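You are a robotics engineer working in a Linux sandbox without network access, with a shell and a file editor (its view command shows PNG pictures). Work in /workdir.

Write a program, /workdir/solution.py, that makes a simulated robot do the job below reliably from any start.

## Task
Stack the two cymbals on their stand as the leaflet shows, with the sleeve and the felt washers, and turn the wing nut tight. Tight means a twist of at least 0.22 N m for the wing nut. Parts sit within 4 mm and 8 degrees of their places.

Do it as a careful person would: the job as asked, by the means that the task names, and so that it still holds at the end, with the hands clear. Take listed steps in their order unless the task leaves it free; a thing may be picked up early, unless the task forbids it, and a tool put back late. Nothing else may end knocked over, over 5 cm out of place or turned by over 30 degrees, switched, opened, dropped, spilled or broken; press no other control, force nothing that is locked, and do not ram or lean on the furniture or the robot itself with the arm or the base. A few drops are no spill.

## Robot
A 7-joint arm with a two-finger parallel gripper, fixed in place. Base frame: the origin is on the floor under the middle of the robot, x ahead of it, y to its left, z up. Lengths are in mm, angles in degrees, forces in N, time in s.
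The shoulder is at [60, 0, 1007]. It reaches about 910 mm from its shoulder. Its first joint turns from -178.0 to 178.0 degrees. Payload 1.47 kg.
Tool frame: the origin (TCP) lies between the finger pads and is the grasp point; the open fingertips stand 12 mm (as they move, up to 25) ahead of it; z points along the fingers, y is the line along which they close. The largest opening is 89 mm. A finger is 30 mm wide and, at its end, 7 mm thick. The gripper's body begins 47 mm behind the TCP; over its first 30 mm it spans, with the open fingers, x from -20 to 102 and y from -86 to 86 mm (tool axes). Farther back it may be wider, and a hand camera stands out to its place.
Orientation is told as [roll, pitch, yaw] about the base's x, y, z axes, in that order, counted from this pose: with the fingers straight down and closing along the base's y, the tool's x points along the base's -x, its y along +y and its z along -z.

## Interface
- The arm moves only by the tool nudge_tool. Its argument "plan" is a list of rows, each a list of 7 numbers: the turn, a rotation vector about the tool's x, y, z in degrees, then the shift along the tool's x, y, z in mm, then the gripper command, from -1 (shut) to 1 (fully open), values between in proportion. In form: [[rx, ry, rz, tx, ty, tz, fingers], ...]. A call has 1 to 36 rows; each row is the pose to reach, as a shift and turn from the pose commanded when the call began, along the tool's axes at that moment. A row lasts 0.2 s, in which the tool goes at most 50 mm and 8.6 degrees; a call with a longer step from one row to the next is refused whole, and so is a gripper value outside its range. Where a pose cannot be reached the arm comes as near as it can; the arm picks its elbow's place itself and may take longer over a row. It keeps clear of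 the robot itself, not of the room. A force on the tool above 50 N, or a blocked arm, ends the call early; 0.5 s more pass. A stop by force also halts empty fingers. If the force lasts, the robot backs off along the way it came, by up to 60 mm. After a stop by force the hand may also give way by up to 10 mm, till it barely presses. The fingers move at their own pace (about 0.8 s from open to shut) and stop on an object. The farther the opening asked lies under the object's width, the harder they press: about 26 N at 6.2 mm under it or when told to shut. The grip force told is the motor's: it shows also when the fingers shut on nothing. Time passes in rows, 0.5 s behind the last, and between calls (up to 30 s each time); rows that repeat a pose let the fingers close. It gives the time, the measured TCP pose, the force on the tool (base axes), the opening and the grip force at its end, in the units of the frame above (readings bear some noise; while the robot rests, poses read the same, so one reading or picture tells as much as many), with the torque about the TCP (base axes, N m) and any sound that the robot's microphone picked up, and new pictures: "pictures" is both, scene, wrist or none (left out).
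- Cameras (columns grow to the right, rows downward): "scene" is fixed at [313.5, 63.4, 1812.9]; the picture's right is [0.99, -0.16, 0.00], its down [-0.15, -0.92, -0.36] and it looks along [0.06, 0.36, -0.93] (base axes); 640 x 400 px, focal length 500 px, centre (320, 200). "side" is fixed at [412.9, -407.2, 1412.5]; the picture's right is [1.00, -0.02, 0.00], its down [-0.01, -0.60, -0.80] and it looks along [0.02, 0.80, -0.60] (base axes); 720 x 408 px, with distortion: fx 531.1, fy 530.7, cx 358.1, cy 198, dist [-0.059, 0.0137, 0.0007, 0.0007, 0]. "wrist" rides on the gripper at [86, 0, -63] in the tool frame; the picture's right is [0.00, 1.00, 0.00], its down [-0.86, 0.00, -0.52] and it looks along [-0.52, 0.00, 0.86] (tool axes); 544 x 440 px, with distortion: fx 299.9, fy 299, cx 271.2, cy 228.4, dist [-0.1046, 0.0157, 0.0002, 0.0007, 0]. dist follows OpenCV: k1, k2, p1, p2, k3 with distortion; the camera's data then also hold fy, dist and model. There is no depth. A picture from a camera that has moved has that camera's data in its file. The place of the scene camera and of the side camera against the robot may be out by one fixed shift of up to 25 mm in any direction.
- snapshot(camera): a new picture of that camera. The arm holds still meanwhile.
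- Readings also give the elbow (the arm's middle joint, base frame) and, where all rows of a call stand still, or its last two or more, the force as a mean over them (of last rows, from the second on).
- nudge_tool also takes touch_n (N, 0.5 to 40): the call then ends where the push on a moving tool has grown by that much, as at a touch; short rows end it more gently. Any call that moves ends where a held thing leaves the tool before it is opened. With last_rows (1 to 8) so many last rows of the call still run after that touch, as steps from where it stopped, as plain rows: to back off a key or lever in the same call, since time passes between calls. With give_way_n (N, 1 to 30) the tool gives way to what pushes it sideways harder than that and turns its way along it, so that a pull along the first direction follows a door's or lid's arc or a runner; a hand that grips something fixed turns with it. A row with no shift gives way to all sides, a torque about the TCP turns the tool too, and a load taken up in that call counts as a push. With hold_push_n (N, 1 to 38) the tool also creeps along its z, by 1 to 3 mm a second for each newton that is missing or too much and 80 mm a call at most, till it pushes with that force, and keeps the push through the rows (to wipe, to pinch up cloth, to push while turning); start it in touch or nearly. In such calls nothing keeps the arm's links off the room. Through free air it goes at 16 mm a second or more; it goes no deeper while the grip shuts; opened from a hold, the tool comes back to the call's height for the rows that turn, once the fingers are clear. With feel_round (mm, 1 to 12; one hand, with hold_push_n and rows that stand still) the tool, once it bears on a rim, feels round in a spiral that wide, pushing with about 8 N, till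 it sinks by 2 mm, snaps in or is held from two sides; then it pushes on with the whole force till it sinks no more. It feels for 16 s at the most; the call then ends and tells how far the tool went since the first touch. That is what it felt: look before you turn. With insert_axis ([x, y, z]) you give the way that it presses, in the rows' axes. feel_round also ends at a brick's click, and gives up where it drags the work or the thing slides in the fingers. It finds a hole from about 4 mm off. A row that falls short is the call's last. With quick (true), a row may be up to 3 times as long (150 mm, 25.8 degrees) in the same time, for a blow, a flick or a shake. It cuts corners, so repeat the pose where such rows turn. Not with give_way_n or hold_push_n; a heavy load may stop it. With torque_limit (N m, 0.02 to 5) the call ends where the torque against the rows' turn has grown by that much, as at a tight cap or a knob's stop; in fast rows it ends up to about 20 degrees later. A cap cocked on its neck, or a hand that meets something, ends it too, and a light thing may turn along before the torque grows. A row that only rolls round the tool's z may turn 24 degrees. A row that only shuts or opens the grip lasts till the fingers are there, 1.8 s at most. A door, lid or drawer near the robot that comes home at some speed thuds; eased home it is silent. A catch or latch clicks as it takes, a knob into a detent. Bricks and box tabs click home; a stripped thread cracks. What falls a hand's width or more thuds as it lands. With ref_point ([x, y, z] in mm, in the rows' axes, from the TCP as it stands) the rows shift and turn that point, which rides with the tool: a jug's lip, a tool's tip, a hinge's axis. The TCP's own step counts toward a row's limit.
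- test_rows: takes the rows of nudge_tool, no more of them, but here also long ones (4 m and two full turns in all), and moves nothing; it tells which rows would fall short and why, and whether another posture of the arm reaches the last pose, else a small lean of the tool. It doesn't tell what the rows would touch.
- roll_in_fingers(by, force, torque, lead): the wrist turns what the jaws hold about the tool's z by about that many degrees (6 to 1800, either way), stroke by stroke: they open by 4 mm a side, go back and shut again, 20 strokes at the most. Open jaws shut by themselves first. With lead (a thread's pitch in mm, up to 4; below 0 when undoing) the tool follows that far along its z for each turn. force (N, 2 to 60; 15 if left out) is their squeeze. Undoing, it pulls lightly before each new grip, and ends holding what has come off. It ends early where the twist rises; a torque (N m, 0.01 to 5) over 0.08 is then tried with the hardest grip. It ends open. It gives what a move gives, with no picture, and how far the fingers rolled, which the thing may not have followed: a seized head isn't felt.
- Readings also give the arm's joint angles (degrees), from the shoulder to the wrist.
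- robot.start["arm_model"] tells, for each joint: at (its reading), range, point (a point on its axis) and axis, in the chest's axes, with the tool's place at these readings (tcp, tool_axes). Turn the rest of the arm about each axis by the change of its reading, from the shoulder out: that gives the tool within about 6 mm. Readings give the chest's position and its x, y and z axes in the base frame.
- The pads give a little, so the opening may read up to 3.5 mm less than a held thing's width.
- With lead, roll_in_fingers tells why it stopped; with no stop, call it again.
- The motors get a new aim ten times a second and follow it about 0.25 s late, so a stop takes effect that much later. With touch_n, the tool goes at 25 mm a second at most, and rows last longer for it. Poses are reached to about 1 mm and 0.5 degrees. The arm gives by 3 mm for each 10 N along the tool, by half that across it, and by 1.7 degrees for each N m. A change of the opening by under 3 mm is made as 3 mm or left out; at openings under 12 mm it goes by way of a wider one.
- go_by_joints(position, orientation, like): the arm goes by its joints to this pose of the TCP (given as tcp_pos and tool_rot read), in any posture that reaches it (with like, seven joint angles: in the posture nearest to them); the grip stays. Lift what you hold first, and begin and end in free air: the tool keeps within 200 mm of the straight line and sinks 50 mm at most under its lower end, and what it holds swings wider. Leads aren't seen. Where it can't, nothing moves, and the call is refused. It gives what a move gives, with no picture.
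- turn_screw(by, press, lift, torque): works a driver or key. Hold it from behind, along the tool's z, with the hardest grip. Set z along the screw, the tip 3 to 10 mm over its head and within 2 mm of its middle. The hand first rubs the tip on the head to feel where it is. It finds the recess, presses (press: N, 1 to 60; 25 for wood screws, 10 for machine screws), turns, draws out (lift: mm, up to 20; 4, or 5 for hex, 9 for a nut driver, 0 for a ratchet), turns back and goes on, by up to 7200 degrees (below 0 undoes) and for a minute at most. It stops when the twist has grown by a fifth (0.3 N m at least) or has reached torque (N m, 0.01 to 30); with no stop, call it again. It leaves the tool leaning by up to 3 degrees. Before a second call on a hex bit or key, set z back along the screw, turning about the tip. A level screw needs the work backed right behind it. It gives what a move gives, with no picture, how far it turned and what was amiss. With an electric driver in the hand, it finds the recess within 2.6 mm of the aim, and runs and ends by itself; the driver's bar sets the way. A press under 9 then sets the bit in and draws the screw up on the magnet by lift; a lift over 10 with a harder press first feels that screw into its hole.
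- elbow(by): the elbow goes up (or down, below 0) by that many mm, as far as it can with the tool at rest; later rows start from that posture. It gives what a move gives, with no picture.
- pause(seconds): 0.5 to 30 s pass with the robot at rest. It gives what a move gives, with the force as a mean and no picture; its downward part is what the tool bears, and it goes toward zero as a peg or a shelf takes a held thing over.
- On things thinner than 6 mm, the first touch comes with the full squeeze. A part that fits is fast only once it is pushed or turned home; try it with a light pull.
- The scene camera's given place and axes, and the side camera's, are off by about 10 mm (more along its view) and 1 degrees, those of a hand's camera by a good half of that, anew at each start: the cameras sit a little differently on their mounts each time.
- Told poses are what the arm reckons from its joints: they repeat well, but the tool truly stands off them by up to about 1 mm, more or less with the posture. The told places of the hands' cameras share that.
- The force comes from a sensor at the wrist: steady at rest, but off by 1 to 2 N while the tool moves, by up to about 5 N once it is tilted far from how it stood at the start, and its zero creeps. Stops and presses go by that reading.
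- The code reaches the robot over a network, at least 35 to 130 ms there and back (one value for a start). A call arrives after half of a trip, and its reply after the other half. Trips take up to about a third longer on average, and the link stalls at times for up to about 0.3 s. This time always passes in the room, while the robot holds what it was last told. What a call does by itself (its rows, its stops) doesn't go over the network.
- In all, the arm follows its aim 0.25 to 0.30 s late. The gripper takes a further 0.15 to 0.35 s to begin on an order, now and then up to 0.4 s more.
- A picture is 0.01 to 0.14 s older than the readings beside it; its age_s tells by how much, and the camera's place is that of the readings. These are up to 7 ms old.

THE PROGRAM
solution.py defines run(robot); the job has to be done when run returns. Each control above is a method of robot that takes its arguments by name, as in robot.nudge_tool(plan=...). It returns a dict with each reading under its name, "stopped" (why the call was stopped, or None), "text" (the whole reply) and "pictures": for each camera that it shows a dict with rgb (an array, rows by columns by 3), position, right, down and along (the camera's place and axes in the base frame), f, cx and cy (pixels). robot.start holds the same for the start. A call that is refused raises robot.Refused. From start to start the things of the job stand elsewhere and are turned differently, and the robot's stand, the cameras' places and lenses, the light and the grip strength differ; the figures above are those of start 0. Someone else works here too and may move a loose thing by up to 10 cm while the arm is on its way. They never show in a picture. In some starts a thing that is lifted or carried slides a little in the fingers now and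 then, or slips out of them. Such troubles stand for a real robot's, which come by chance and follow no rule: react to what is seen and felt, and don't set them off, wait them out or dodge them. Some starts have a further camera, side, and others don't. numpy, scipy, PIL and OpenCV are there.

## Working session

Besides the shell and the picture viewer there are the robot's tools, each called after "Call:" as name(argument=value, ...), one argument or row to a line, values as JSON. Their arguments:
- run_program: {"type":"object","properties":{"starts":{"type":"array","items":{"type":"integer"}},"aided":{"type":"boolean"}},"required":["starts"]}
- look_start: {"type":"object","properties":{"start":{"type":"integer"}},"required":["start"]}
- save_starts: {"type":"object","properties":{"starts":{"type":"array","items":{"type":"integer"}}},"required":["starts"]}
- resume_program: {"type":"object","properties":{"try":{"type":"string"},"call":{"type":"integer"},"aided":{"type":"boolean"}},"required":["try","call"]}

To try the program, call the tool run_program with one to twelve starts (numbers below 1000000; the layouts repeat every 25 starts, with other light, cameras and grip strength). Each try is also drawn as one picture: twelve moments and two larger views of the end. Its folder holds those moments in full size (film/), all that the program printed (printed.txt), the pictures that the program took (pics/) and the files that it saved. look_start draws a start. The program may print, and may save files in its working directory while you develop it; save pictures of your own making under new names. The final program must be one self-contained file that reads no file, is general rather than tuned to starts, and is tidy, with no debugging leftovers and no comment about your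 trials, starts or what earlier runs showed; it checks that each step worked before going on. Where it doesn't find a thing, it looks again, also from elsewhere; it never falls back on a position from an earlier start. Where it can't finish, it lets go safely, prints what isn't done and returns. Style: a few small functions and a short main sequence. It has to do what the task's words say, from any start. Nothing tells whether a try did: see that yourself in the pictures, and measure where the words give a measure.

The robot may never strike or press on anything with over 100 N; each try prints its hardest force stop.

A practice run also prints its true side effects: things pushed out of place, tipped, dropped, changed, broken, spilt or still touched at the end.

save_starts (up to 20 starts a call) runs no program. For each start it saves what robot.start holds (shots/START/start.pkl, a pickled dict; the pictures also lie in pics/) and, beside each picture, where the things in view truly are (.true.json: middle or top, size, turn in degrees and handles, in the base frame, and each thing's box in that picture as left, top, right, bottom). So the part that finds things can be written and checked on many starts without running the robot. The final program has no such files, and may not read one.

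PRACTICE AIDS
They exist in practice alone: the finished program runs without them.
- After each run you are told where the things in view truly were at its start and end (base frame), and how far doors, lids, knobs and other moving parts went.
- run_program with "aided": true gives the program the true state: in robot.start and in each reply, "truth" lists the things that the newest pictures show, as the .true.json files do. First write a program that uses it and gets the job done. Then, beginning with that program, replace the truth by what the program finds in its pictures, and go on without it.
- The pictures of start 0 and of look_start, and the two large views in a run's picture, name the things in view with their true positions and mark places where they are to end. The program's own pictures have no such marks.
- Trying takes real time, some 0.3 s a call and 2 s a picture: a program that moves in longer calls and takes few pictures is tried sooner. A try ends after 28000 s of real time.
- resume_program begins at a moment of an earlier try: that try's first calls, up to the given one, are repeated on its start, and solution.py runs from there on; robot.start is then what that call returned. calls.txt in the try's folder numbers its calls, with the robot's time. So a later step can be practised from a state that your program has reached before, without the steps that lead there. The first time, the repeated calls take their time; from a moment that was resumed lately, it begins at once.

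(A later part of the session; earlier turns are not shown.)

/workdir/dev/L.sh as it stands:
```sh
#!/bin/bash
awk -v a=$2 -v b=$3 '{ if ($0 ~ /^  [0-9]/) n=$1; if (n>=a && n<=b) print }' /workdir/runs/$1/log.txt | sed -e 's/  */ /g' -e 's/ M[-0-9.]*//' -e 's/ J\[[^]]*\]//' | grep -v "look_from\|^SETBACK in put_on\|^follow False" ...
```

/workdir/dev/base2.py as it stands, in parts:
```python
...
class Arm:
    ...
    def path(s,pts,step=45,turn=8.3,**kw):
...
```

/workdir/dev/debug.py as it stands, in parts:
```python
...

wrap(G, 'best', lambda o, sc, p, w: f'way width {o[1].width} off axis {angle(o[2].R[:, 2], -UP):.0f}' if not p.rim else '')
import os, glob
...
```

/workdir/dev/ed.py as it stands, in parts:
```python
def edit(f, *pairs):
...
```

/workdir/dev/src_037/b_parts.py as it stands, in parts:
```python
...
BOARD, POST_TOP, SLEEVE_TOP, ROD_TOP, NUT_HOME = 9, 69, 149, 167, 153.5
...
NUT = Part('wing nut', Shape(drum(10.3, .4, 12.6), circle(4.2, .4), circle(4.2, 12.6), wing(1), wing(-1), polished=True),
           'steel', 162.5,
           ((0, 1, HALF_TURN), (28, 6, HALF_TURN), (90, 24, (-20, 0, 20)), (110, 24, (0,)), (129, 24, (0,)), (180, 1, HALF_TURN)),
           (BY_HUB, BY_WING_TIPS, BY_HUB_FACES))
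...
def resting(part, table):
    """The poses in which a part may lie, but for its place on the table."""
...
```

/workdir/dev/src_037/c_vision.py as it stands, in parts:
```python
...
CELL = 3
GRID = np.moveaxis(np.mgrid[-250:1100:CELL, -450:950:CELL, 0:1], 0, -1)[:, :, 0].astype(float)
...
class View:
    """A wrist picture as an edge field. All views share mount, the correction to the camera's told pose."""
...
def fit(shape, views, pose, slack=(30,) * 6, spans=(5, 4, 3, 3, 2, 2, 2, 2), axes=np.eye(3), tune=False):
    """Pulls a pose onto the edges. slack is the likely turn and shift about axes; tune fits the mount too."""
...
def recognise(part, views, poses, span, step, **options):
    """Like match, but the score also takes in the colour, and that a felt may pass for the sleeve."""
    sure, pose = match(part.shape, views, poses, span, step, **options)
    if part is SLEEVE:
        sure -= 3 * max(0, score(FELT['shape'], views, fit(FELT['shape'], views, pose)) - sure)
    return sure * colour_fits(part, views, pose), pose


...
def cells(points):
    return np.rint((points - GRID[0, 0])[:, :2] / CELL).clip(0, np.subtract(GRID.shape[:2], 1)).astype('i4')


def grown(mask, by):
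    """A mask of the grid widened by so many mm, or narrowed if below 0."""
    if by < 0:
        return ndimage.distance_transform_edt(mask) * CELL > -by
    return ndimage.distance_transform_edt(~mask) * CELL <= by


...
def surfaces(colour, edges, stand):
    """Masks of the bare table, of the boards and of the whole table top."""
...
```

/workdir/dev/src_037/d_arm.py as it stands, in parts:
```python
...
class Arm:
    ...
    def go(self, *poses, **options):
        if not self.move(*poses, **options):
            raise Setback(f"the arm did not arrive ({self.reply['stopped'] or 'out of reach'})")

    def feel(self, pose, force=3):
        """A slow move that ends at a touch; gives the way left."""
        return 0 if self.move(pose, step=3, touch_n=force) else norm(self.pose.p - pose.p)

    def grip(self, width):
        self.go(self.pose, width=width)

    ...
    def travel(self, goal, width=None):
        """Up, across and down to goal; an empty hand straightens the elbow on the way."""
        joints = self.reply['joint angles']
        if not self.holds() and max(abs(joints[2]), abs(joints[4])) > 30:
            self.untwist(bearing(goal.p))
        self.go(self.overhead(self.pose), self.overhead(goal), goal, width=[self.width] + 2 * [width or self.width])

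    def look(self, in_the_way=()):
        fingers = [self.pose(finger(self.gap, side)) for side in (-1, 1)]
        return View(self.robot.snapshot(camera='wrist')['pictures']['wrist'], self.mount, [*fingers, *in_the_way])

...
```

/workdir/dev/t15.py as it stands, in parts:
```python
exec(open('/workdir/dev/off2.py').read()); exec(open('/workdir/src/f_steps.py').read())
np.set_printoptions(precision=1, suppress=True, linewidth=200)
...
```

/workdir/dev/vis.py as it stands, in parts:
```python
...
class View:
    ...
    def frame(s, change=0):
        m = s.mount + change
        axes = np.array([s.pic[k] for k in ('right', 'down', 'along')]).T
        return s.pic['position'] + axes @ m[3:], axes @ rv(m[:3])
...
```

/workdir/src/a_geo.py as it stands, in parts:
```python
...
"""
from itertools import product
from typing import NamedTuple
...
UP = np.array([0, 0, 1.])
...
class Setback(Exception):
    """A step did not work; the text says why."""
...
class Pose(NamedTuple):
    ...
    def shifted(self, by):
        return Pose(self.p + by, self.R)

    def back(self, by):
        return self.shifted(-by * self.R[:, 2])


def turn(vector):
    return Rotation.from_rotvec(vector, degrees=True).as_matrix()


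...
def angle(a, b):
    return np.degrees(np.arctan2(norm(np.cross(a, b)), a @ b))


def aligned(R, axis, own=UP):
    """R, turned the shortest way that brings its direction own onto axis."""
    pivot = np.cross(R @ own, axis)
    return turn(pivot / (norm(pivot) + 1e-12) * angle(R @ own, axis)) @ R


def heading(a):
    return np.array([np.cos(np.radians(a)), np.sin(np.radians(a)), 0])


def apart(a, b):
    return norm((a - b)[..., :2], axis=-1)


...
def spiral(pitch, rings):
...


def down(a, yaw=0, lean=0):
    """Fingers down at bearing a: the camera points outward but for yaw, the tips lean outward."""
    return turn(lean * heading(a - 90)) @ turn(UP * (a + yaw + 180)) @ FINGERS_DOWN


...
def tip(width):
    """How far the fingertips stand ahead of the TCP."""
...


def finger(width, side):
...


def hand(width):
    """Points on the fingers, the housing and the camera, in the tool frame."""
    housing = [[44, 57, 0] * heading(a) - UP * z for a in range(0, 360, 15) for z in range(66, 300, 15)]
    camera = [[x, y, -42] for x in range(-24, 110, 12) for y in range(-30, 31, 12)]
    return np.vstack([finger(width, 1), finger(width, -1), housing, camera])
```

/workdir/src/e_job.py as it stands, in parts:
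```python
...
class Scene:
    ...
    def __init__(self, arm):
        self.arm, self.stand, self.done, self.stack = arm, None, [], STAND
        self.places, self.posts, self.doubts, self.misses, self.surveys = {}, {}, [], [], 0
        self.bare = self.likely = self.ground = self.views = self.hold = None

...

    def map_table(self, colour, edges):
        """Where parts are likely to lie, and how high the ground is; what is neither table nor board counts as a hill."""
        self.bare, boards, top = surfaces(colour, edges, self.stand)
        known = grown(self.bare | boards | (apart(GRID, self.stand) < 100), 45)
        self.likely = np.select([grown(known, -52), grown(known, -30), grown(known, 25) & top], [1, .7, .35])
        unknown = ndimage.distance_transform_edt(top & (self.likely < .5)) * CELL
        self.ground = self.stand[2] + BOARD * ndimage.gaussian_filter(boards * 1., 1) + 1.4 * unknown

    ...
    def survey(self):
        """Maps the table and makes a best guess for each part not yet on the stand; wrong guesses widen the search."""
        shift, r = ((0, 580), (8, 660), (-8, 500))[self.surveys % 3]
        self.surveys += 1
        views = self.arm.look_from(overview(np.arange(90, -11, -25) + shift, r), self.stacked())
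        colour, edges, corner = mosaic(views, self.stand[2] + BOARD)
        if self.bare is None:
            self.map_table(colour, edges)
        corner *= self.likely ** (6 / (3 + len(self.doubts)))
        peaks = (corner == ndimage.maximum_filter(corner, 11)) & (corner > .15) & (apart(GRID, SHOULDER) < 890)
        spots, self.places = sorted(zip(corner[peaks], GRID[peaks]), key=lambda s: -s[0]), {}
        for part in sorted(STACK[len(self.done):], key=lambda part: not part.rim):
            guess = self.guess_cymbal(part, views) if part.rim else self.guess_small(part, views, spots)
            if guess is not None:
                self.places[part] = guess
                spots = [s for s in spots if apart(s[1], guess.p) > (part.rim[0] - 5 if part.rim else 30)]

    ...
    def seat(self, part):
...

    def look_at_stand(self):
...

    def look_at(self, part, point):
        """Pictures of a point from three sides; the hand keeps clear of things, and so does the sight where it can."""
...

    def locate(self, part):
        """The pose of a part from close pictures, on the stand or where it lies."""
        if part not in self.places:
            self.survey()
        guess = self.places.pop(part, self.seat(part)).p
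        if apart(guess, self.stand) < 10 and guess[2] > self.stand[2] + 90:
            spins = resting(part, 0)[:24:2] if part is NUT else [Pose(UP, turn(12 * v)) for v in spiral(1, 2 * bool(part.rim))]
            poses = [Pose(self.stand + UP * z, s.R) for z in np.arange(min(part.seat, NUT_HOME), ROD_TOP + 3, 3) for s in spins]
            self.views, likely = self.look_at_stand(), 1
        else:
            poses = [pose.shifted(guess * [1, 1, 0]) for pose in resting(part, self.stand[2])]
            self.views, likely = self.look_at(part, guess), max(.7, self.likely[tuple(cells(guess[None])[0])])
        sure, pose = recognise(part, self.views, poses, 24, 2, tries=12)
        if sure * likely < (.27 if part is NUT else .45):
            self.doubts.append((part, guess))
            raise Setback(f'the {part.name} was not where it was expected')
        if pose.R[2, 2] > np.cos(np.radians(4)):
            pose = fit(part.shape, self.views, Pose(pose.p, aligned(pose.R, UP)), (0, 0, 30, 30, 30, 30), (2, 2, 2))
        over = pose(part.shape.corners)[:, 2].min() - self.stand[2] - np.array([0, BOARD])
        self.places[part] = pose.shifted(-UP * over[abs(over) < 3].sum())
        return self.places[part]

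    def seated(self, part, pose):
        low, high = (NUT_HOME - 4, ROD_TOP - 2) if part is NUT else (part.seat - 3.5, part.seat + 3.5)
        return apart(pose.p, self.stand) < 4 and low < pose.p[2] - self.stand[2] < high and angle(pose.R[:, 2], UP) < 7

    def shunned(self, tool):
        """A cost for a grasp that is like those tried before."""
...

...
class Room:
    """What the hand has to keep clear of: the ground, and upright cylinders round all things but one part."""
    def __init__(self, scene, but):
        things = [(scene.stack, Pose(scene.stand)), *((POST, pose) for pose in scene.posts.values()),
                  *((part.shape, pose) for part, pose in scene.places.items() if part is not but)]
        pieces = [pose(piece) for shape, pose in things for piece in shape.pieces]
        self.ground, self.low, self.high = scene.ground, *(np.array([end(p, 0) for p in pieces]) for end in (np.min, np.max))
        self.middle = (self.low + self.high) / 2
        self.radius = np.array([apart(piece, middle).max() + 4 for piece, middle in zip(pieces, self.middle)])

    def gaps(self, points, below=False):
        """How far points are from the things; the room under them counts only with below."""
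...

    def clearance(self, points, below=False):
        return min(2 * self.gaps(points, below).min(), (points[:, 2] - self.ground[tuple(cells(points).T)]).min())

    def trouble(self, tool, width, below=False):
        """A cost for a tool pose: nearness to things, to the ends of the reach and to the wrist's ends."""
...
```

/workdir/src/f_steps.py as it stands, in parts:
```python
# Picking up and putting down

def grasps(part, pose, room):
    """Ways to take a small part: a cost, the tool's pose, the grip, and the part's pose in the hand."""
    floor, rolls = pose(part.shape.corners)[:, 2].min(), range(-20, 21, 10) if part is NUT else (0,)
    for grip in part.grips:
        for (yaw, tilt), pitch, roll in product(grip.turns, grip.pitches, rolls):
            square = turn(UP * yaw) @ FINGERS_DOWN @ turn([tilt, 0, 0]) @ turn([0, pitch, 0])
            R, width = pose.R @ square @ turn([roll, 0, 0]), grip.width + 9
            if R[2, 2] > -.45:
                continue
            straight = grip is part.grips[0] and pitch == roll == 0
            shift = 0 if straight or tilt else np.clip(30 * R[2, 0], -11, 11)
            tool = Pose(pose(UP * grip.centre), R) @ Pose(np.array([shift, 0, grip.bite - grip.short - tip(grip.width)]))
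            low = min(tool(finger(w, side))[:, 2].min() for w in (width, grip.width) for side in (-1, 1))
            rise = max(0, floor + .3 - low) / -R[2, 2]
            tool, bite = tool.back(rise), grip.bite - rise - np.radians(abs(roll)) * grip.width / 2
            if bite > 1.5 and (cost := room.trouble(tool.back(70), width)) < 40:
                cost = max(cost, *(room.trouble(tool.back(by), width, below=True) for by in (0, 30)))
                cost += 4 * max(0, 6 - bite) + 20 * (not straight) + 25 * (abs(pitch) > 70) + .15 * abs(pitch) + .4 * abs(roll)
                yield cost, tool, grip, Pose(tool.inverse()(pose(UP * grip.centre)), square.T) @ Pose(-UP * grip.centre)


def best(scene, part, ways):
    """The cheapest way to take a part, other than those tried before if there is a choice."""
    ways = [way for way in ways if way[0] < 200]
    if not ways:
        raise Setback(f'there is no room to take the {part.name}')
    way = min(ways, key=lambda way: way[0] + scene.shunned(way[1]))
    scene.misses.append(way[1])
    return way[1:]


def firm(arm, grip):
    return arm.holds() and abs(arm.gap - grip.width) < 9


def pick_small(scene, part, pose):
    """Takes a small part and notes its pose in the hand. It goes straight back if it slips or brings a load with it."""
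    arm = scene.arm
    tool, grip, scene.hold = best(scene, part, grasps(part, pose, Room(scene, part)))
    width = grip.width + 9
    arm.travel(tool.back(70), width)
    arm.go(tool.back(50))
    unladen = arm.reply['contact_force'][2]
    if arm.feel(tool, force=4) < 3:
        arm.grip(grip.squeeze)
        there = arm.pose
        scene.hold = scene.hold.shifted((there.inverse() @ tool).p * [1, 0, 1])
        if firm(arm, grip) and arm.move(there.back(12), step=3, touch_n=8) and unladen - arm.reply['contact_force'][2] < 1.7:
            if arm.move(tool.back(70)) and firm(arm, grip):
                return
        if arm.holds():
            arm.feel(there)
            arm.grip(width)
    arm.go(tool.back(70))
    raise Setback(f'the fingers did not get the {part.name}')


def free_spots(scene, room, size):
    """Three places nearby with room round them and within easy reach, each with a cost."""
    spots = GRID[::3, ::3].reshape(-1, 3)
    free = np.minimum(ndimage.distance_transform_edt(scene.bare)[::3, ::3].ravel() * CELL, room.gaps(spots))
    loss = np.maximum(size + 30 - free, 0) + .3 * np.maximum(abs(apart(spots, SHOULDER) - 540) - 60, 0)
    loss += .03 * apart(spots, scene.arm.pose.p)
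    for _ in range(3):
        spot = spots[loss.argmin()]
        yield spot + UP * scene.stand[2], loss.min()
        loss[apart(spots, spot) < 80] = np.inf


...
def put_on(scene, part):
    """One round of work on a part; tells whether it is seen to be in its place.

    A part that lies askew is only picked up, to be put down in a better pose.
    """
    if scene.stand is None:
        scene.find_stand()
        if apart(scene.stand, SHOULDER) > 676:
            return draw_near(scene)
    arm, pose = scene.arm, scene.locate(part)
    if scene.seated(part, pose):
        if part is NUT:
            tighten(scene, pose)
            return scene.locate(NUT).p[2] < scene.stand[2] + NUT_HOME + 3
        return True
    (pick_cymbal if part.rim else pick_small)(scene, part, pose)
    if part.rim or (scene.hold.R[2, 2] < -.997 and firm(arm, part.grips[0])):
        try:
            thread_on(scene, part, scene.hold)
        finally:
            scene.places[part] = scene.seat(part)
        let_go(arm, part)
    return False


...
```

Call:
run_program(
  starts=[266,272,273,274,275,276,277,278,279,280,281,282],
  aided=true,
)

```text
start 266: the program ran to its end; ended at 885 s after 417 calls; force stops 0; side effects: none; picture: runs/040_start266/film.png
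truly, at the start (base frame, mm): cymbal stand middle [626.0, 304.0, 823.0], turned -38.0 degrees; cymbal sleeve middle [751.0, -56.0, 762.0], turned 37.0 degrees; red felt washer middle [382.0, 403.0, 755.0], turned 94.0 degrees; large cymbal middle [419.0, 559.0, 800.0], turned -46.0 degrees; black felt washer middle [217.0, 492.0, 755.0], turned 8.0 degrees; small cymbal middle [855.0, 166.0, 801.0], turned -45.0 degrees; black felt washer middle [199.0, 584.0, 746.0], turned 66.0 degrees; wing nut middle [810.0, 251.0, 761.0], turned 60.0 degrees; felt board middle [387.0, 527.0, 779.0], turned -46.0 degrees
truly, at the end (base frame, mm): cymbal stand middle [626.0, 304.0, 823.0], turned -39.0 degrees; cymbal sleeve middle [626.0, 304.0, 867.0], turned 64.0 degrees; red felt washer middle [626.0, 304.0, 861.0], turned 74.0 degrees; large cymbal middle [625.0, 304.0, 857.0], turned -59.0 degrees; black felt washer middle [625.0, 305.0, 874.0], turned -42.0 degrees; small cymbal middle [625.0, 305.0, 872.0], turned -15.0 degrees; black felt washer middle [626.0, 306.0, 888.0], turned -77.0 degrees; wing nut middle [626.0, 304.0, 905.0], turned -130.0 degrees; cymbal board middle [816.0, 127.0, 779.0], turned -45.0 degrees; cymbal leaflet middle [869.0, 599.0, 873.0], turned -30.0 degrees; felt board middle [387.0, 527.0, 779.0], turned -46.0 degrees
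second black felt: the arm did not arrive (stopped in row 16: the held thing left the tool; the commanded pose is now the measured one)
second black felt: the second black felt was not where it was expected

start 272: the program ran to its end; ended at 839 s after 422 calls; force stops 0; side effects: none; picture: runs/040_start272/film.png
truly, at the start (base frame, mm): cymbal stand middle [578.0, 304.0, 823.0], turned -37.0 degrees; cymbal sleeve middle [689.0, 105.0, 771.0], turned -4.0 degrees; red felt washer middle [270.0, 426.0, 755.0], turned -45.0 degrees; large cymbal middle [385.0, 541.0, 800.0], turned -45.0 degrees; black felt washer middle [352.0, 317.0, 746.0], turned 70.0 degrees; small cymbal middle [820.0, 111.0, 801.0], turned -59.0 degrees; black felt washer middle [384.0, 380.0, 752.0], turned 158.0 degrees; wing nut middle [743.0, -71.0, 753.0], turned 171.0 degrees
truly, at the end (base frame, mm): cymbal stand middle [577.0, 305.0, 823.0], turned -37.0 degrees; cymbal sleeve middle [578.0, 305.0, 867.0], turned 8.0 degrees; red felt washer middle [578.0, 306.0, 861.0], turned -73.0 degrees; large cymbal middle [578.0, 305.0, 857.0], turned -75.0 degrees; black felt washer middle [579.0, 306.0, 888.0], turned -6.0 degrees; small cymbal middle [578.0, 306.0, 872.0], turned -26.0 degrees; black felt washer middle [579.0, 306.0, 874.0], turned 53.0 degrees; wing nut middle [577.0, 305.0, 905.0], turned -167.0 degrees; cymbal board middle [772.0, 84.0, 779.0], turned -59.0 degrees; cymbal leaflet middle [832.0, 566.0, 873.0], turned -34.0 degrees; felt board middle [353.0, 510.0, 779.0], turned -45.0 degrees

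start 273: the program ran to its end; ended at 813 s after 398 calls; force stops 0; side effects: none; picture: runs/040_start273/film.png
truly, at the start (base frame, mm): cymbal stand middle [524.0, 261.0, 823.0], turned -58.0 degrees; cymbal sleeve middle [670.0, -51.0, 771.0], turned -33.0 degrees; red felt washer middle [233.0, 363.0, 755.0], turned -62.0 degrees; large cymbal middle [353.0, 506.0, 800.0], turned -44.0 degrees; black felt washer middle [186.0, 565.0, 746.0], turned 74.0 degrees; small cymbal middle [801.0, 65.0, 801.0], turned -44.0 degrees; black felt washer middle [287.0, 289.0, 753.0], turned 16.0 degrees; wing nut middle [728.0, 201.0, 752.0], turned -47.0 degrees
truly, at the end (base frame, mm): cymbal stand middle [523.0, 261.0, 823.0], turned -59.0 degrees; cymbal sleeve middle [523.0, 261.0, 867.0], turned 6.0 degrees; red felt washer middle [523.0, 261.0, 861.0], turned -103.0 degrees; large cymbal middle [523.0, 260.0, 857.0], turned -59.0 degrees; black felt washer middle [523.0, 261.0, 888.0], turned 18.0 degrees; small cymbal middle [523.0, 260.0, 872.0], turned 9.0 degrees; black felt washer middle [524.0, 260.0, 874.0], turned -16.0 degrees; wing nut middle [523.0, 261.0, 905.0], turned -142.0 degrees; cymbal board middle [763.0, 25.0, 779.0], turned -44.0 degrees; cymbal leaflet middle [808.0, 492.0, 873.0], turned -61.0 degrees; felt board middle [322.0, 473.0, 779.0], turned -44.0 degrees
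wing nut: the fingers did not get the wing nut
wing nut: the wing nut was not where it was expected

start 274: the program ran to its end; ended at 972 s after 437 calls; force stops 0; side effects: none; picture: runs/040_start274/film.png
truly, at the start (base frame, mm): cymbal stand middle [625.0, 302.0, 823.0], turned -24.0 degrees; cymbal sleeve middle [827.0, 297.0, 762.0], turned -58.0 degrees; red felt washer middle [360.0, 335.0, 746.0], turned 45.0 degrees; large cymbal middle [448.0, 571.0, 800.0], turned -48.0 degrees; black felt washer middle [271.0, 559.0, 754.0], turned 48.0 degrees; small cymbal middle [866.0, 145.0, 801.0], turned -45.0 degrees; black felt washer middle [336.0, 634.0, 751.0], turned 125.0 degrees; wing nut middle [752.0, 171.0, 761.0], turned 90.0 degrees
truly, at the end (base frame, mm): cymbal stand middle [625.0, 302.0, 823.0], turned -24.0 degrees; cymbal sleeve middle [626.0, 302.0, 867.0], turned 19.0 degrees; red felt washer middle [626.0, 301.0, 861.0], turned 32.0 degrees; large cymbal middle [626.0, 302.0, 857.0], turned -63.0 degrees; black felt washer middle [625.0, 302.0, 888.0], turned -48.0 degrees; small cymbal middle [625.0, 301.0, 873.0], turned -12.0 degrees; black felt washer middle [626.0, 302.0, 874.0], turned 56.0 degrees; wing nut middle [625.0, 302.0, 906.0], turned 142.0 degrees; cymbal board middle [828.0, 107.0, 779.0], turned -45.0 degrees; cymbal leaflet middle [868.0, 566.0, 873.0], turned -42.0 degrees; felt board middle [414.0, 541.0, 779.0], turned -48.0 degrees
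sleeve: the fingers did not get the sleeve
sleeve: the sleeve was not where it was expected

start 275: the program ran to its end; ended at 865 s after 431 calls; force stops 0; side effects: none; picture: runs/040_start275/film.png
truly, at the start (base frame, mm): cymbal stand middle [528.0, 413.0, 823.0], turned -41.0 degrees; cymbal sleeve middle [711.0, 77.0, 771.0], turned 22.0 degrees; red felt washer middle [197.0, 593.0, 755.0], turned 12.0 degrees; large cymbal middle [337.0, 641.0, 800.0], turned -42.0 degrees; black felt washer middle [114.0, 669.0, 746.0], turned 46.0 degrees; small cymbal middle [783.0, 238.0, 801.0], turned -49.0 degrees; black felt washer middle [309.0, 438.0, 752.0], turned -60.0 degrees; wing nut middle [665.0, 113.0, 761.0], turned 20.0 degrees; felt board middle [307.0, 608.0, 779.0], turned -42.0 degrees
truly, at the end (base frame, mm): cymbal stand middle [528.0, 413.0, 823.0], turned -42.0 degrees; cymbal sleeve middle [527.0, 413.0, 867.0], turned 53.0 degrees; red felt washer middle [527.0, 413.0, 861.0], turned -4.0 degrees; large cymbal middle [527.0, 412.0, 857.0], turned -53.0 degrees; black felt washer middle [527.0, 413.0, 888.0], turned 7.0 degrees; small cymbal middle [527.0, 412.0, 872.0], turned -14.0 degrees; black felt washer middle [528.0, 412.0, 874.0], turned -129.0 degrees; wing nut middle [528.0, 413.0, 905.0], turned -151.0 degrees; cymbal board middle [742.0, 202.0, 779.0], turned -49.0 degrees; cymbal leaflet middle [794.0, 634.0, 873.0], turned -59.0 degrees; felt board middle [307.0, 608.0, 779.0], turned -42.0 degrees

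start 276: the program ran to its end; ended at 992 s after 521 calls; force stops 0; side effects: none; picture: runs/040_start276/film.png
truly, at the start (base frame, mm): cymbal stand middle [457.0, 346.0, 823.0], turned -32.0 degrees; cymbal sleeve middle [537.0, 15.0, 762.0], turned 131.0 degrees; red felt washer middle [251.0, 457.0, 754.0], turned -137.0 degrees; large cymbal middle [247.0, 609.0, 800.0], turned -44.0 degrees; black felt washer middle [173.0, 395.0, 753.0], turned -164.0 degrees; small cymbal middle [709.0, 190.0, 801.0], turned -49.0 degrees; black felt washer middle [28.0, 616.0, 746.0], turned -6.0 degrees; wing nut middle [771.0, 92.0, 756.0], turned 128.0 degrees; felt board middle [216.0, 577.0, 779.0], turned -44.0 degrees
truly, at the end (base frame, mm): cymbal stand middle [457.0, 346.0, 823.0], turned -32.0 degrees; cymbal sleeve middle [457.0, 346.0, 867.0], turned 163.0 degrees; red felt washer middle [458.0, 345.0, 861.0], turned 145.0 degrees; large cymbal middle [457.0, 345.0, 858.0], turned -44.0 degrees; black felt washer middle [457.0, 346.0, 875.0], turned 178.0 degrees; small cymbal middle [458.0, 345.0, 873.0], turned 3.0 degrees; black felt washer middle [457.0, 346.0, 889.0], turned -55.0 degrees; wing nut middle [549.0, 285.0, 750.0], turned 169.0 degrees; cymbal board middle [667.0, 154.0, 779.0], turned -49.0 degrees; cymbal leaflet middle [671.0, 630.0, 873.0], turned -40.0 degrees; blue synth plug middle [867.0, 152.0, 747.0], turned -45.0 degrees
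wing nut: the arm did not arrive (stopped in row 4: the held thing left the tool; the commanded pose is now the measured one)
wing nut: the wing nut was not where it was expected
wing nut: the arm did not arrive (stopped in row 14: the held thing left the tool; the commanded pose is now the measured one)
wing nut: the wing nut was not where it was expected
wing nut: the arm did not arrive (stopped in row 10: the held thing left the tool; the commanded pose is now the measured one)
wing nut: the wing nut was not where it was expected
wing nut: there is no room to take the wing nut
wing nut: there is no room to take the wing nut
wing nut: there is no room to take the wing nut
wing nut: there is no room to take the wing nut
wing nut: there is no room to take the wing nut
wing nut: there is no room to take the wing nut
wing nut: there is no room to take the wing nut
wing nut: there is no room to take the wing nut
wing nut: there is no room to take the wing nut
wing nut: there is no room to take the wing nut
wing nut: there is no room to take the wing nut
wing nut: there is no room to take the wing nut
wing nut: there is no room to take the wing nut
wing nut: there is no room to take the wing nut
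wing nut: there is no room to take the wing nut
wing nut: there is no room to take the wing nut
wing nut: there is no room to take the wing nut
wing nut: there is no room to take the wing nut
Not done: wing nut

start 277: the program ran to its end; ended at 978 s after 443 calls; force stops 0; side effects: none; picture: runs/040_start277/film.png
truly, at the start (base frame, mm): cymbal stand middle [616.0, 321.0, 823.0], turned -65.0 degrees; cymbal sleeve middle [662.0, 123.0, 768.0], turned -32.0 degrees; red felt washer middle [375.0, 362.0, 752.0], turned -131.0 degrees; large cymbal middle [442.0, 571.0, 800.0], turned -50.0 degrees; black felt washer middle [276.0, 552.0, 755.0], turned -21.0 degrees; small cymbal middle [838.0, 159.0, 801.0], turned -38.0 degrees; black felt washer middle [437.0, 433.0, 755.0], turned 85.0 degrees; wing nut middle [790.0, -31.0, 761.0], turned 121.0 degrees; felt board middle [407.0, 542.0, 779.0], turned -50.0 degrees
truly, at the end (base frame, mm): cymbal stand middle [616.0, 321.0, 823.0], turned -65.0 degrees; cymbal sleeve middle [616.0, 321.0, 867.0], turned -23.0 degrees; red felt washer middle [615.0, 321.0, 861.0], turned 133.0 degrees; large cymbal middle [615.0, 322.0, 857.0], turned -63.0 degrees; black felt washer middle [617.0, 322.0, 874.0], turned -68.0 degrees; small cymbal middle [616.0, 322.0, 872.0], turned -7.0 degrees; black felt washer middle [616.0, 322.0, 888.0], turned 77.0 degrees; wing nut middle [616.0, 321.0, 905.0], turned 10.0 degrees; cymbal board middle [804.0, 116.0, 779.0], turned -38.0 degrees; cymbal leaflet middle [855.0, 591.0, 873.0], turned -37.0 degrees; felt board middle [407.0, 542.0, 779.0], turned -50.0 degrees
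wing nut: the fingers did not get the wing nut
wing nut: the wing nut was not where it was expected
wing nut: the wing nut was not where it was expected

start 278: the program ran to its end; ended at 913 s after 436 calls; force stops 0; side effects: none; picture: runs/040_start278/film.png
truly, at the start (base frame, mm): cymbal stand middle [540.0, 243.0, 823.0], turned -33.0 degrees; cymbal sleeve middle [706.0, -140.0, 768.0], turned 108.0 degrees; red felt washer middle [323.0, 300.0, 746.0], turned -11.0 degrees; large cymbal middle [344.0, 521.0, 800.0], turned -45.0 degrees; black felt washer middle [261.0, 427.0, 755.0], turned 36.0 degrees; small cymbal middle [762.0, 87.0, 801.0], turned -32.0 degrees; black felt washer middle [478.0, 447.0, 746.0], turned 36.0 degrees; wing nut middle [632.0, -4.0, 761.0], turned 8.0 degrees; felt board middle [312.0, 489.0, 779.0], turned -45.0 degrees
truly, at the end (base frame, mm): cymbal stand middle [540.0, 243.0, 823.0], turned -33.0 degrees; cymbal sleeve middle [540.0, 243.0, 867.0], turned 148.0 degrees; red felt washer middle [541.0, 243.0, 861.0], turned -24.0 degrees; large cymbal middle [540.0, 243.0, 857.0], turned -66.0 degrees; black felt washer middle [541.0, 242.0, 874.0], turned 3.0 degrees; small cymbal middle [540.0, 243.0, 872.0], turned 18.0 degrees; black felt washer middle [540.0, 242.0, 888.0], turned 14.0 degrees; wing nut middle [540.0, 243.0, 905.0], turned 50.0 degrees; cymbal board middle [733.0, 40.0, 779.0], turned -32.0 degrees; cymbal leaflet middle [763.0, 505.0, 873.0], turned -35.0 degrees; felt board middle [312.0, 489.0, 779.0], turned -45.0 degrees
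first black felt: the fingers did not get the first black felt
first black felt: the first black felt was not where it was expected
wing nut: the fingers did not get the wing nut

start 279: the program ran to its end; ended at 770 s after 375 calls; force stops 0; side effects: none; picture: runs/040_start279/film.png
truly, at the start (base frame, mm): cymbal stand middle [553.0, 239.0, 823.0], turned -29.0 degrees; cymbal sleeve middle [596.0, 67.0, 762.0], turned 88.0 degrees; red felt washer middle [135.0, 433.0, 751.0], turned -98.0 degrees; large cymbal middle [354.0, 488.0, 800.0], turned -43.0 degrees; black felt washer middle [204.0, 563.0, 746.0], turned -39.0 degrees; small cymbal middle [794.0, 64.0, 801.0], turned -46.0 degrees; black felt washer middle [240.0, 332.0, 755.0], turned -81.0 degrees; wing nut middle [679.0, -13.0, 761.0], turned -71.0 degrees; felt board middle [324.0, 455.0, 779.0], turned -43.0 degrees
truly, at the end (base frame, mm): cymbal stand middle [553.0, 239.0, 823.0], turned -29.0 degrees; cymbal sleeve middle [553.0, 239.0, 867.0], turned 112.0 degrees; red felt washer middle [553.0, 238.0, 861.0], turned 167.0 degrees; large cymbal middle [553.0, 238.0, 857.0], turned -61.0 degrees; black felt washer middle [553.0, 238.0, 874.0], turned -91.0 degrees; small cymbal middle [553.0, 238.0, 872.0], turned -11.0 degrees; black felt washer middle [553.0, 239.0, 888.0], turned -116.0 degrees; wing nut middle [553.0, 239.0, 905.0], turned -148.0 degrees; cymbal board middle [755.0, 25.0, 779.0], turned -46.0 degrees; cymbal leaflet middle [780.0, 475.0, 873.0], turned -26.0 degrees; felt board middle [323.0, 455.0, 779.0], turned -43.0 degrees

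start 280: the program ran to its end; ended at 818 s after 397 calls; force stops 0; side effects: none; picture: runs/040_start280/film.png
truly, at the start (base frame, mm): cymbal stand middle [620.0, 334.0, 823.0], turned -34.0 degrees; cymbal sleeve middle [863.0, -110.0, 762.0], turned 69.0 degrees; red felt washer middle [414.0, 380.0, 746.0], turned -161.0 degrees; large cymbal middle [420.0, 576.0, 800.0], turned -45.0 degrees; black felt washer middle [260.0, 666.0, 746.0], turned -164.0 degrees; small cymbal middle [862.0, 156.0, 801.0], turned -47.0 degrees; black felt washer middle [323.0, 435.0, 755.0], turned -150.0 degrees; wing nut middle [746.0, 183.0, 761.0], turned -75.0 degrees
truly, at the end (base frame, mm): cymbal stand middle [620.0, 334.0, 823.0], turned -34.0 degrees; cymbal sleeve middle [620.0, 334.0, 867.0], turned 110.0 degrees; red felt washer middle [621.0, 333.0, 861.0], turned 117.0 degrees; large cymbal middle [620.0, 334.0, 857.0], turned -59.0 degrees; black felt washer middle [620.0, 334.0, 888.0], turned 149.0 degrees; small cymbal middle [620.0, 333.0, 872.0], turned -14.0 degrees; black felt washer middle [620.0, 333.0, 874.0], turned 153.0 degrees; wing nut middle [620.0, 334.0, 905.0], turned -137.0 degrees; cymbal leaflet middle [813.0, 573.0, 873.0], turned -40.0 degrees; cymbal board middle [821.0, 119.0, 779.0], turned -47.0 degrees; felt board middle [389.0, 545.0, 779.0], turned -45.0 degrees
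first black felt: the fingers did not get the first black felt

start 281: the program ran to its end; ended at 846 s after 406 calls; force stops 0; side effects: none; picture: runs/040_start281/film.png
truly, at the start (base frame, mm): cymbal stand middle [530.0, 418.0, 823.0], turned -33.0 degrees; cymbal sleeve middle [623.0, 162.0, 771.0], turned 20.0 degrees; red felt washer middle [271.0, 446.0, 746.0], turned 27.0 degrees; large cymbal middle [294.0, 672.0, 800.0], turned -43.0 degrees; black felt washer middle [158.0, 570.0, 755.0], turned 113.0 degrees; small cymbal middle [739.0, 235.0, 801.0], turned -41.0 degrees; black felt washer middle [400.0, 575.0, 746.0], turned 112.0 degrees; wing nut middle [651.0, 329.0, 750.0], turned -136.0 degrees; felt board middle [263.0, 639.0, 779.0], turned -43.0 degrees
truly, at the end (base frame, mm): cymbal stand middle [530.0, 418.0, 823.0], turned -33.0 degrees; cymbal sleeve middle [530.0, 417.0, 867.0], turned 49.0 degrees; red felt washer middle [530.0, 417.0, 861.0], turned -36.0 degrees; large cymbal middle [530.0, 417.0, 857.0], turned -56.0 degrees; black felt washer middle [530.0, 417.0, 874.0], turned 37.0 degrees; small cymbal middle [530.0, 417.0, 872.0], turned -5.0 degrees; black felt washer middle [530.0, 417.0, 888.0], turned 50.0 degrees; wing nut middle [530.0, 418.0, 905.0], turned 2.0 degrees; cymbal board middle [703.0, 193.0, 779.0], turned -41.0 degrees; cymbal leaflet middle [721.0, 689.0, 873.0], turned -34.0 degrees
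first black felt: the fingers did not get the first black felt

start 282: the program ran to its end; ended at 839 s after 400 calls; force stops 0; side effects: none; picture: runs/040_start282/film.png
truly, at the start (base frame, mm): cymbal stand middle [482.0, 362.0, 823.0], turned -32.0 degrees; cymbal sleeve middle [620.0, 52.0, 771.0], turned -177.0 degrees; red felt washer middle [179.0, 478.0, 755.0], turned -105.0 degrees; large cymbal middle [322.0, 606.0, 800.0], turned -43.0 degrees; black felt washer middle [190.0, 704.0, 746.0], turned -42.0 degrees; small cymbal middle [756.0, 180.0, 801.0], turned -41.0 degrees; black felt washer middle [122.0, 639.0, 746.0], turned 170.0 degrees; wing nut middle [564.0, 99.0, 761.0], turned 144.0 degrees; felt board middle [292.0, 573.0, 779.0], turned -43.0 degrees
truly, at the end (base frame, mm): cymbal stand middle [482.0, 362.0, 823.0], turned -32.0 degrees; cymbal sleeve middle [481.0, 362.0, 867.0], turned -132.0 degrees; red felt washer middle [482.0, 362.0, 861.0], turned -96.0 degrees; large cymbal middle [481.0, 361.0, 857.0], turned -53.0 degrees; black felt washer middle [482.0, 362.0, 888.0], turned -65.0 degrees; small cymbal middle [481.0, 361.0, 872.0], turned 14.0 degrees; black felt washer middle [482.0, 361.0, 874.0], turned 129.0 degrees; wing nut middle [482.0, 362.0, 905.0], turned 49.0 degrees; cymbal leaflet middle [736.0, 603.0, 873.0], turned -37.0 degrees; cymbal board middle [720.0, 139.0, 779.0], turned -41.0 degrees; felt board middle [292.0, 573.0, 779.0], turned -43.0 degrees
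red felt: the fingers did not get the red felt
red felt: the fingers did not get the red felt
```

```bash
cd /workdir; n=$(awk '/^  [0-9]/{n=$1} /^== wing/{print n; exit}' runs/040_start276/log.txt); dev/L.sh 040_start276 $n $((n+128)) 330 | grep -v "untwist\|attempt" | sed -e 's/stopped in row \([0-9]*\): the held[^|]*/LEFT\1 /' -e 's/ F\[[^]]*\]//' | cut -c1-150; ls runs/040_start276/pics | tail -3
```

```text
recognise 0.70 [455.9 346.5 883.9] tilt 0.1
located second black felt [455.9 346.5 883.9] err [-1.1 0.5 0.9] tilt 0.0/0 roll 0
== wing nut
recognise 0.52 [765.8 97.8 748.3] tilt 35.6
located wing nut [765.8 97.8 746.6] err [-0.8 0.8 -0.1] tilt 35.6/37 roll 36
way width 21 off axis 60
 266 482s pick_small [753.3 116.6 839. ] tw[-14 21 58] w30.0/0.0 | [771.0, 92.0, 756.0] t37 hand [-6.8 -0.1 88.1]
 267 483s pick_small [758.6 109.9 821.8] tw[-14 21 58] w30.0/0.1 | [771.0, 92.0, 756.0] t37 hand [-7.4 0.1 68.9]
 268 487s pick_small [770.5 93.2 776.2] tw[-14 22 56] w30.0/0.0 | [771.0, 92.0, 756.0] t37 hand [-7.2 -0.2 18.9]
 269 489s pick_small [770.5 93.2 776.2] tw[-14 21 57] w20.8/28.1 | [771.0, 92.0, 756.0] t37 hand [-7.2 -0.2 18.9]
 270 490s pick_small [767.5 97.2 786.1] tw[-14 21 57] w20.8/28.1 | [768.0, 96.0, 767.0] t37 hand [-6.8 -0.1 17.9]
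 271 492s pick_small [752.7 116.7 840.5] tw[-14 22 59] w20.8/28.5 | [754.0, 115.0, 821.0] t37 hand [-6.1 -0.3 18.6]
 272 497s set_down [747.7 115.5 994.6] tw[-14 22 58] w0.0/22.3 LEFT4 | [742.0, 129.0, 761.0] t0 hand [-109.6 -9.5 206.6]
SETBACK in set_down the arm did not arrive (LEFT4 
== wing nut
recognise 0.17 [760.3 104.6 738. ] tilt 8.4
SETBACK in locate the wing nut was not where it was expected
== wing nut
survey wing nu[741. 129. 749.]
recognise 0.51 [741.1 129. 749.8] tilt 1.2
located wing nut [741.1 129.3 749.5] err [-0.9 0.3 0. ] tilt 0.0/0 roll -0
way width 21 off axis 0
 301 558s pick_small [741.5 129.7 847.2] tw[ 0 0 66] w30.0/0.0 | [742.0, 129.0, 761.0] t0 hand [ 0.4 -0. 86.2]
 302 559s pick_small [740.7 128.9 827.2] tw[ 0 0 66] w30.0/0.0 | [742.0, 129.0, 761.0] t0 hand [ 0.8 -1.4 66.2]
 303 564s pick_small [741.2 129. 777.2] tw[ 0 0 66] w30.0/0.0 | [742.0, 129.0, 761.0] t0 hand [ 0.5 -0.7 16.2]
 304 565s pick_small [741.3 129. 777.4] tw[ 0 0 66] w20.8/28.0 | [742.0, 129.0, 761.0] t0 hand [ 0.4 -0.6 16.4]
 305 567s pick_small [741.1 129. 789.6] tw[ 0 0 66] w20.8/28.4 | [741.0, 129.0, 773.0] t0 hand [-0. 0. 16.6]
 306 568s pick_small [740.5 129.3 846.8] tw[ 0 0 66] w20.8/27.6 | [741.0, 129.0, 830.0] t1 hand [ 0.5 -0.2 16.8]
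 307 571s hover_over_rod [ 623.9 218.5 1009.7] tw[0 0 3] w0.0/22.1 LEFT14 | [639.0, 203.0, 761.0] t0 hand [ 8.2 19.5 248.7]
== wing nut
recognise 0.12 [462.2 351.5 896.9] tilt 1.6
SETBACK in locate the wing nut was not where it was expected
== wing nut
survey wing nu[638. 203. 749.]
recognise 0.53 [637.5 202.8 750. ] tilt 0.5
located wing nut [637.5 202.9 749.5] err [-1.5 -0.1 0. ] tilt 0.0/0 roll -0
way width 21 off axis 0
 336 630s pick_small [637.4 203.3 847. ] tw[ 0 0 23] w30.5/0.1 | [639.0, 203.0, 761.0] t0 hand [ 1.8 0.2 86. ]
 337 631s pick_small [638. 202.5 827.9] tw[ 0 0 23] w30.5/0.0 | [639.0, 203.0, 761.0] t0 hand [ 1.1 -0.6 66.9]
 338 635s pick_small [637.8 203.2 776.6] tw[ 0 0 23] w30.5/0.1 | [639.0, 203.0, 761.0] t0 hand [ 1.2 0.1 15.6]
 339 636s pick_small [637.8 203.3 776.8] tw[ 0 0 23] w20.8/27.7 | [639.0, 203.0, 761.0] t0 hand [ 1.2 0.2 15.8]
 340 638s pick_small [637.4 204.2 789. ] tw[ 0 0 23] w20.8/27.7 | [638.0, 204.0, 773.0] t0 hand [ 0.6 0.2 16. ]
 341 639s pick_small [637.1 201.9 847.5] tw[ 0 0 23] w20.8/27.4 | [638.0, 202.0, 831.0] t0 hand [ 0.8 -0.1 16.5]
 342 642s hover_over_rod [ 587.7 254.3 1009.7] tw[ 0 0 -19] w0.0/20.4 LEFT10 | [549.0, 299.0, 756.0] t47 hand [ 3.2 -60.3 253.4]
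== wing nut
recognise 0.11 [462.3 351.4 896.9] tilt 3.4
SETBACK in locate the wing nut was not where it was expected
== wing nut
survey wing nu[551. 297. 751.]
recognise 0.33 [550.9 296.9 751.8] tilt 88.9
located wing nut [550.9 296.9 751.2] err [-0.5 0.7 1.4] tilt 88.9/90 roll 18
SETBACK in best there is no room to take the wing nut
== wing nut
recognise 0.35 [550.9 297.2 752.7] tilt 92.3
located wing nut [550.9 297.2 751.7] err [-0.4 0.9 1.2] tilt 92.3/90 roll 19
SETBACK in best there is no room to take the wing nut
== wing nut
recognise 0.36 [550.8 297.2 751.7] tilt 90.6
located wing nut [550.8 297.2 751.3] err [-0.5 0.9 1.2] tilt 90.6/90 roll 19
SETBACK in best there is no room to take the wing nut
== wing nut

569_wrist.png
571_wrist.json
571_wrist.png
```

```bash
cd /workdir; cp -r src dev/src_040; python3 - <<'E'
import sys; sys.path.insert(0,'dev')
from ed import edit
edit('e_job.py',
 ('self.bare = self.likely = self.ground', 'self.open = self.likely = self.ground'),
 (('    def map_table(', '        self.likely = np.select'), '''    def map_table(self, colour, edges):
        """How open the table is, where parts are likely to lie, and how high the ground is; clutter counts as a hill."""
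        bare, boards, top = surfaces(colour, edges, self.stand)
        self.open = ndimage.distance_transform_edt(bare) * CELL
        known = grown(bare | boards | (apart(GRID, self.stand) < 100), 45)
'''),
 ('if self.bare is None:', 'if self.open is None:'),
 (('    def locate(', '    def seated('), '''    def on_rod(self, part):
        spins = resting(part, 0)[:24:2] if part is NUT else [Pose(UP, turn(12 * v)) for v in spiral(1, 2 * bool(part.rim))]
        return [Pose(self.stand + UP * z, s.R) for z in np.arange(min(part.seat, NUT_HOME), ROD_TOP + 3, 3) for s in spins]

    def on_cymbal(self, part):
        """The poses in which a fallen felt may lie on the cymbal that it belongs on."""
        return [Pose(self.seat(part)(55 * heading(a) - 14 * UP), turn(9 * heading(a + 90))) for a in range(0, 360, 30)
                if part.soft and self.done[-1].rim]

    def locate(self, part):
        """The pose of a part from close pictures, on the stand or where it lies."""
        if part not in self.places:
            self.survey()
        guess, likely = self.places.pop(part, self.seat(part)).p, 1
        if apart(guess, self.stand) < 100 and guess[2] > self.stand[2] + 90:
            self.views, poses = self.look_at_stand(), self.on_rod(part) + self.on_cymbal(part)
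        else:
            poses = [pose.shifted(guess * [1, 1, 0]) for pose in resting(part, self.stand[2])]
            self.views, likely = self.look_at(part, guess), max(.7, self.likely[tuple(cells(guess[None])[0])])
        sure, pose = recognise(part, self.views, poses, 24, 2, tries=12)
        if sure * likely < (.27 if part is NUT else .45):
            self.doubts.append((part, guess))
            raise Setback(f'the {part.name} was not where it was expected')
        if pose.R[2, 2] > np.cos(np.radians(4)):
            pose = fit(part.shape, self.views, Pose(pose.p, aligned(pose.R, UP)), (0, 0, 30, 30, 30, 30), (2, 2, 2))
        over = pose(part.shape.corners)[:, 2].min() - self.stand[2] - np.array([0, BOARD])
        self.places[part] = pose.shifted(-UP * over[abs(over) < 3].sum())
        return self.places[part]

'''),
 ('''        self.ground, self.low, self.high = scene.ground, *(np.array([end(p, 0) for p in pieces]) for end in (np.min, np.max))
''', '''        self.ground, self.open = scene.ground, scene.open
        self.low, self.high = (np.array([end(p, 0) for p in pieces]) for end in (np.min, np.max))
'''),
 ('''    def clearance(self''', '''    def free(self, spots):
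        """How much open table there is round spots on it."""
        return np.minimum(self.open[tuple(cells(spots).T)], self.gaps(spots))

    def clearance(self'''),
)
edit('f_steps.py',
 (('def best(', 'def firm('), '''def best(scene, part, ways):
    """The cheapest way to get at a part, other than those tried before if there is a choice."""
    ways = [way for way in ways if way[0] < NO_ROOM]
    if not ways:
        raise Setback(f'there is no room to take the {part.name}')
    way = min(ways, key=lambda way: way[0] + scene.shunned(way[1]))
    scene.misses.append(way[1])
    return way[1:]


def pushes(scene, part, pose):
    """Ways to push a part towards open ground with shut fingers: a cost, the tool's first pose, and the direction."""
    before, after, corners = Room(scene, None), Room(scene, part), pose(part.shape.corners)
    middle = np.r_[(corners.min(0) + corners.max(0))[:2] / 2, corners[:, 2].min()]
    for facing, yaw, lean in product(range(0, 360, 30), range(0, 360, 90), (0, 25, 40, 55)):
        tool = Pose(middle, down(facing, yaw, lean)).back(tip(0) - 10)
        tool = tool.shifted(UP * (middle[2] + 3 - tool(hand(0)[:72])[:, 2].min()))
        for to in map(heading, range(0, 360, 30)):
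            start = tool.shifted(-50 * to)
            if (cost := before.trouble(start, 0, below=True)) < 40:
                cost += before.trouble(start.back(70), 0, below=True) + after.trouble(tool.shifted(50 * to), 0, below=True)
                yield cost + max(0, 60 - after.free(middle + 70 * to[None])[0]), start, to


def push_out(scene, part, pose):
    arm, (start, to) = scene.arm, best(scene, part, pushes(scene, part, pose))
    arm.travel(start.back(70), 0)
    if arm.feel(start, force=4) < 3:
        arm.feel(start.shifted(100 * to), force=4)
        scene.places[part] = pose.shifted(max(0, (arm.pose.p - start.p) @ to - 20) * to)
        arm.feel(arm.pose.shifted(-6 * to))
    arm.go(arm.pose.back(70))


'''),
 ('''    arm = scene.arm
    tool, grip, scene.hold = best(scene, part, grasps(part, pose, Room(scene, part)))
''', '''    arm, ways = scene.arm, list(grasps(part, pose, Room(scene, part)))
    if not any(way[0] < NO_ROOM for way in ways):
        return push_out(scene, part, pose)
    tool, grip, scene.hold = best(scene, part, ways)
'''),
 ('''    free = np.minimum(ndimage.distance_transform_edt(scene.bare)[::3, ::3].ravel() * CELL, room.gaps(spots))
    loss = np.maximum(size + 30 - free, 0)''', '''    loss = np.maximum(size + 30 - room.free(spots), 0)'''),
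 ('(scene.hold.R[2, 2] < -.997 and firm(arm, part.grips[0]))', '(firm(arm, part.grips[0]) and scene.hold.R[2, 2] < -.997)'),
 ('# Picking up and putting down\n\n', '# Picking up and putting down\n\nNO_ROOM = 200       # a cost from which a way is not tried\n\n\n'),
)
edit('a_geo.py', ('''def hand(width):
    """Points on the fingers, the housing and the camera, in the tool frame."""
    housing = [[44, 57, 0] * heading(a) - UP * z for a in range(0, 360, 15) for z in range(66, 300, 15)]
    camera = [[x, y, -42] for x in range(-24, 110, 12) for y in range(-30, 31, 12)]
    return np.vstack([finger(width, 1), finger(width, -1), housing, camera])
''', '''def fingers(width):
    return np.vstack([finger(width, 1), finger(width, -1)])


@lru_cache
def hand(width):
    """Points on the fingers, the housing and the camera, in the tool frame."""
    housing = [[44, 57, 0] * heading(a) - UP * z for a in range(0, 360, 15) for z in range(66, 300, 15)]
    camera = [[x, y, -42] for x in range(-24, 110, 12) for y in range(-30, 31, 12)]
    return np.vstack([fingers(width), housing, camera])
'''), ('from itertools import product', 'from functools import lru_cache\nfrom itertools import product'))
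edit('f_steps.py', ('tool(hand(0)[:72])', 'tool(fingers(0))'),
 ('min(tool(finger(w, side))[:, 2].min() for w in (width, grip.width) for side in (-1, 1))', 'min(tool(fingers(w))[:, 2].min() for w in (width, grip.width))'))
edit('d_arm.py', ('''        fingers = [self.pose(finger(self.gap, side)) for side in (-1, 1)]
        return View(self.robot.snapshot(camera='wrist')['pictures']['wrist'], self.mount, [*fingers, *in_the_way])''',
'''        own = [self.pose(finger(self.gap, side)) for side in (-1, 1)]
        return View(self.robot.snapshot(camera='wrist')['pictures']['wrist'], self.mount, [*own, *in_the_way])'''))
edit('/workdir/dev/debug.py', ("f'way width {o[1].width} off axis {angle(o[2].R[:, 2], -UP):.0f}' if not p.rim else '')", "f'way width {o[1].width} off axis {angle(o[2].R[:, 2], -UP):.0f}' if len(o) == 3 and not p.rim else f'push {o[0].p} z {o[0].R[:, 2]} to {o[1]}' if len(o) == 2 else '')"))
E
dev/mk.sh; python3 --version; ls runs/040_start276/*.pkl | sed -n '60,100p' | xargs -n1 basename | tr '\n' ' '; grep -n "SETBACK in best" -A3 runs/040_start276/log.txt | head -8 | cut -c1-120
```

```text
Python 3.13.15
263_locate.pkl 265_locate.pkl 278_locate.pkl 280_locate.pkl 282_locate.pkl 286_survey.pkl 288_survey.pkl 290_survey.pkl 292_survey.pkl 294_survey.pkl 296_locate.pkl 298_locate.pkl 300_locate.pkl 311_locate.pkl 313_locate.pkl 315_locate.pkl 319_survey.pkl 321_survey.pkl 323_survey.pkl 325_survey.pkl 327_survey.pkl 329_locate.pkl 331_locate.pkl 333_locate.pkl 346_locate.pkl 348_locate.pkl 350_locate.pkl 354_survey.pkl 356_survey.pkl 358_survey.pkl 360_survey.pkl 362_survey.pkl 364_locate.pkl 366_locate.pkl 368_locate.pkl 372_locate.pkl 374_locate.pkl 376_locate.pkl 380_locate.pkl 382_locate.pkl 384_locate.pkl 363:SETBACK in best there is no room to take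 the wing nut
364-SETBACK in put_on there is no room to take the wing nut
365-  369 694s attempt [550.6 296.7 931.7] tw[  0   0 130] F[-0.2, 0.9, 0.1] M-0.01 w88.8/0.1 J[-14   6  64 126]   
366-  370 695s attempt [550.6 296.8 931.6] tw[  0   0 130] F[-0.3, 0.7, 0.1] M-0.01 w88.8/0.1 J[-14   6  64 126]   
--
373:SETBACK in best there is no room to take the wing nut
374-SETBACK in put_on there is no room to take the wing nut
375-  377 711s attempt [550.5 297.4 931.5] tw[  0   0 130] F[-0.4, 0.9, 0.5] M0.0 w88.8/0.1 J[-18   8  64 125]   
```

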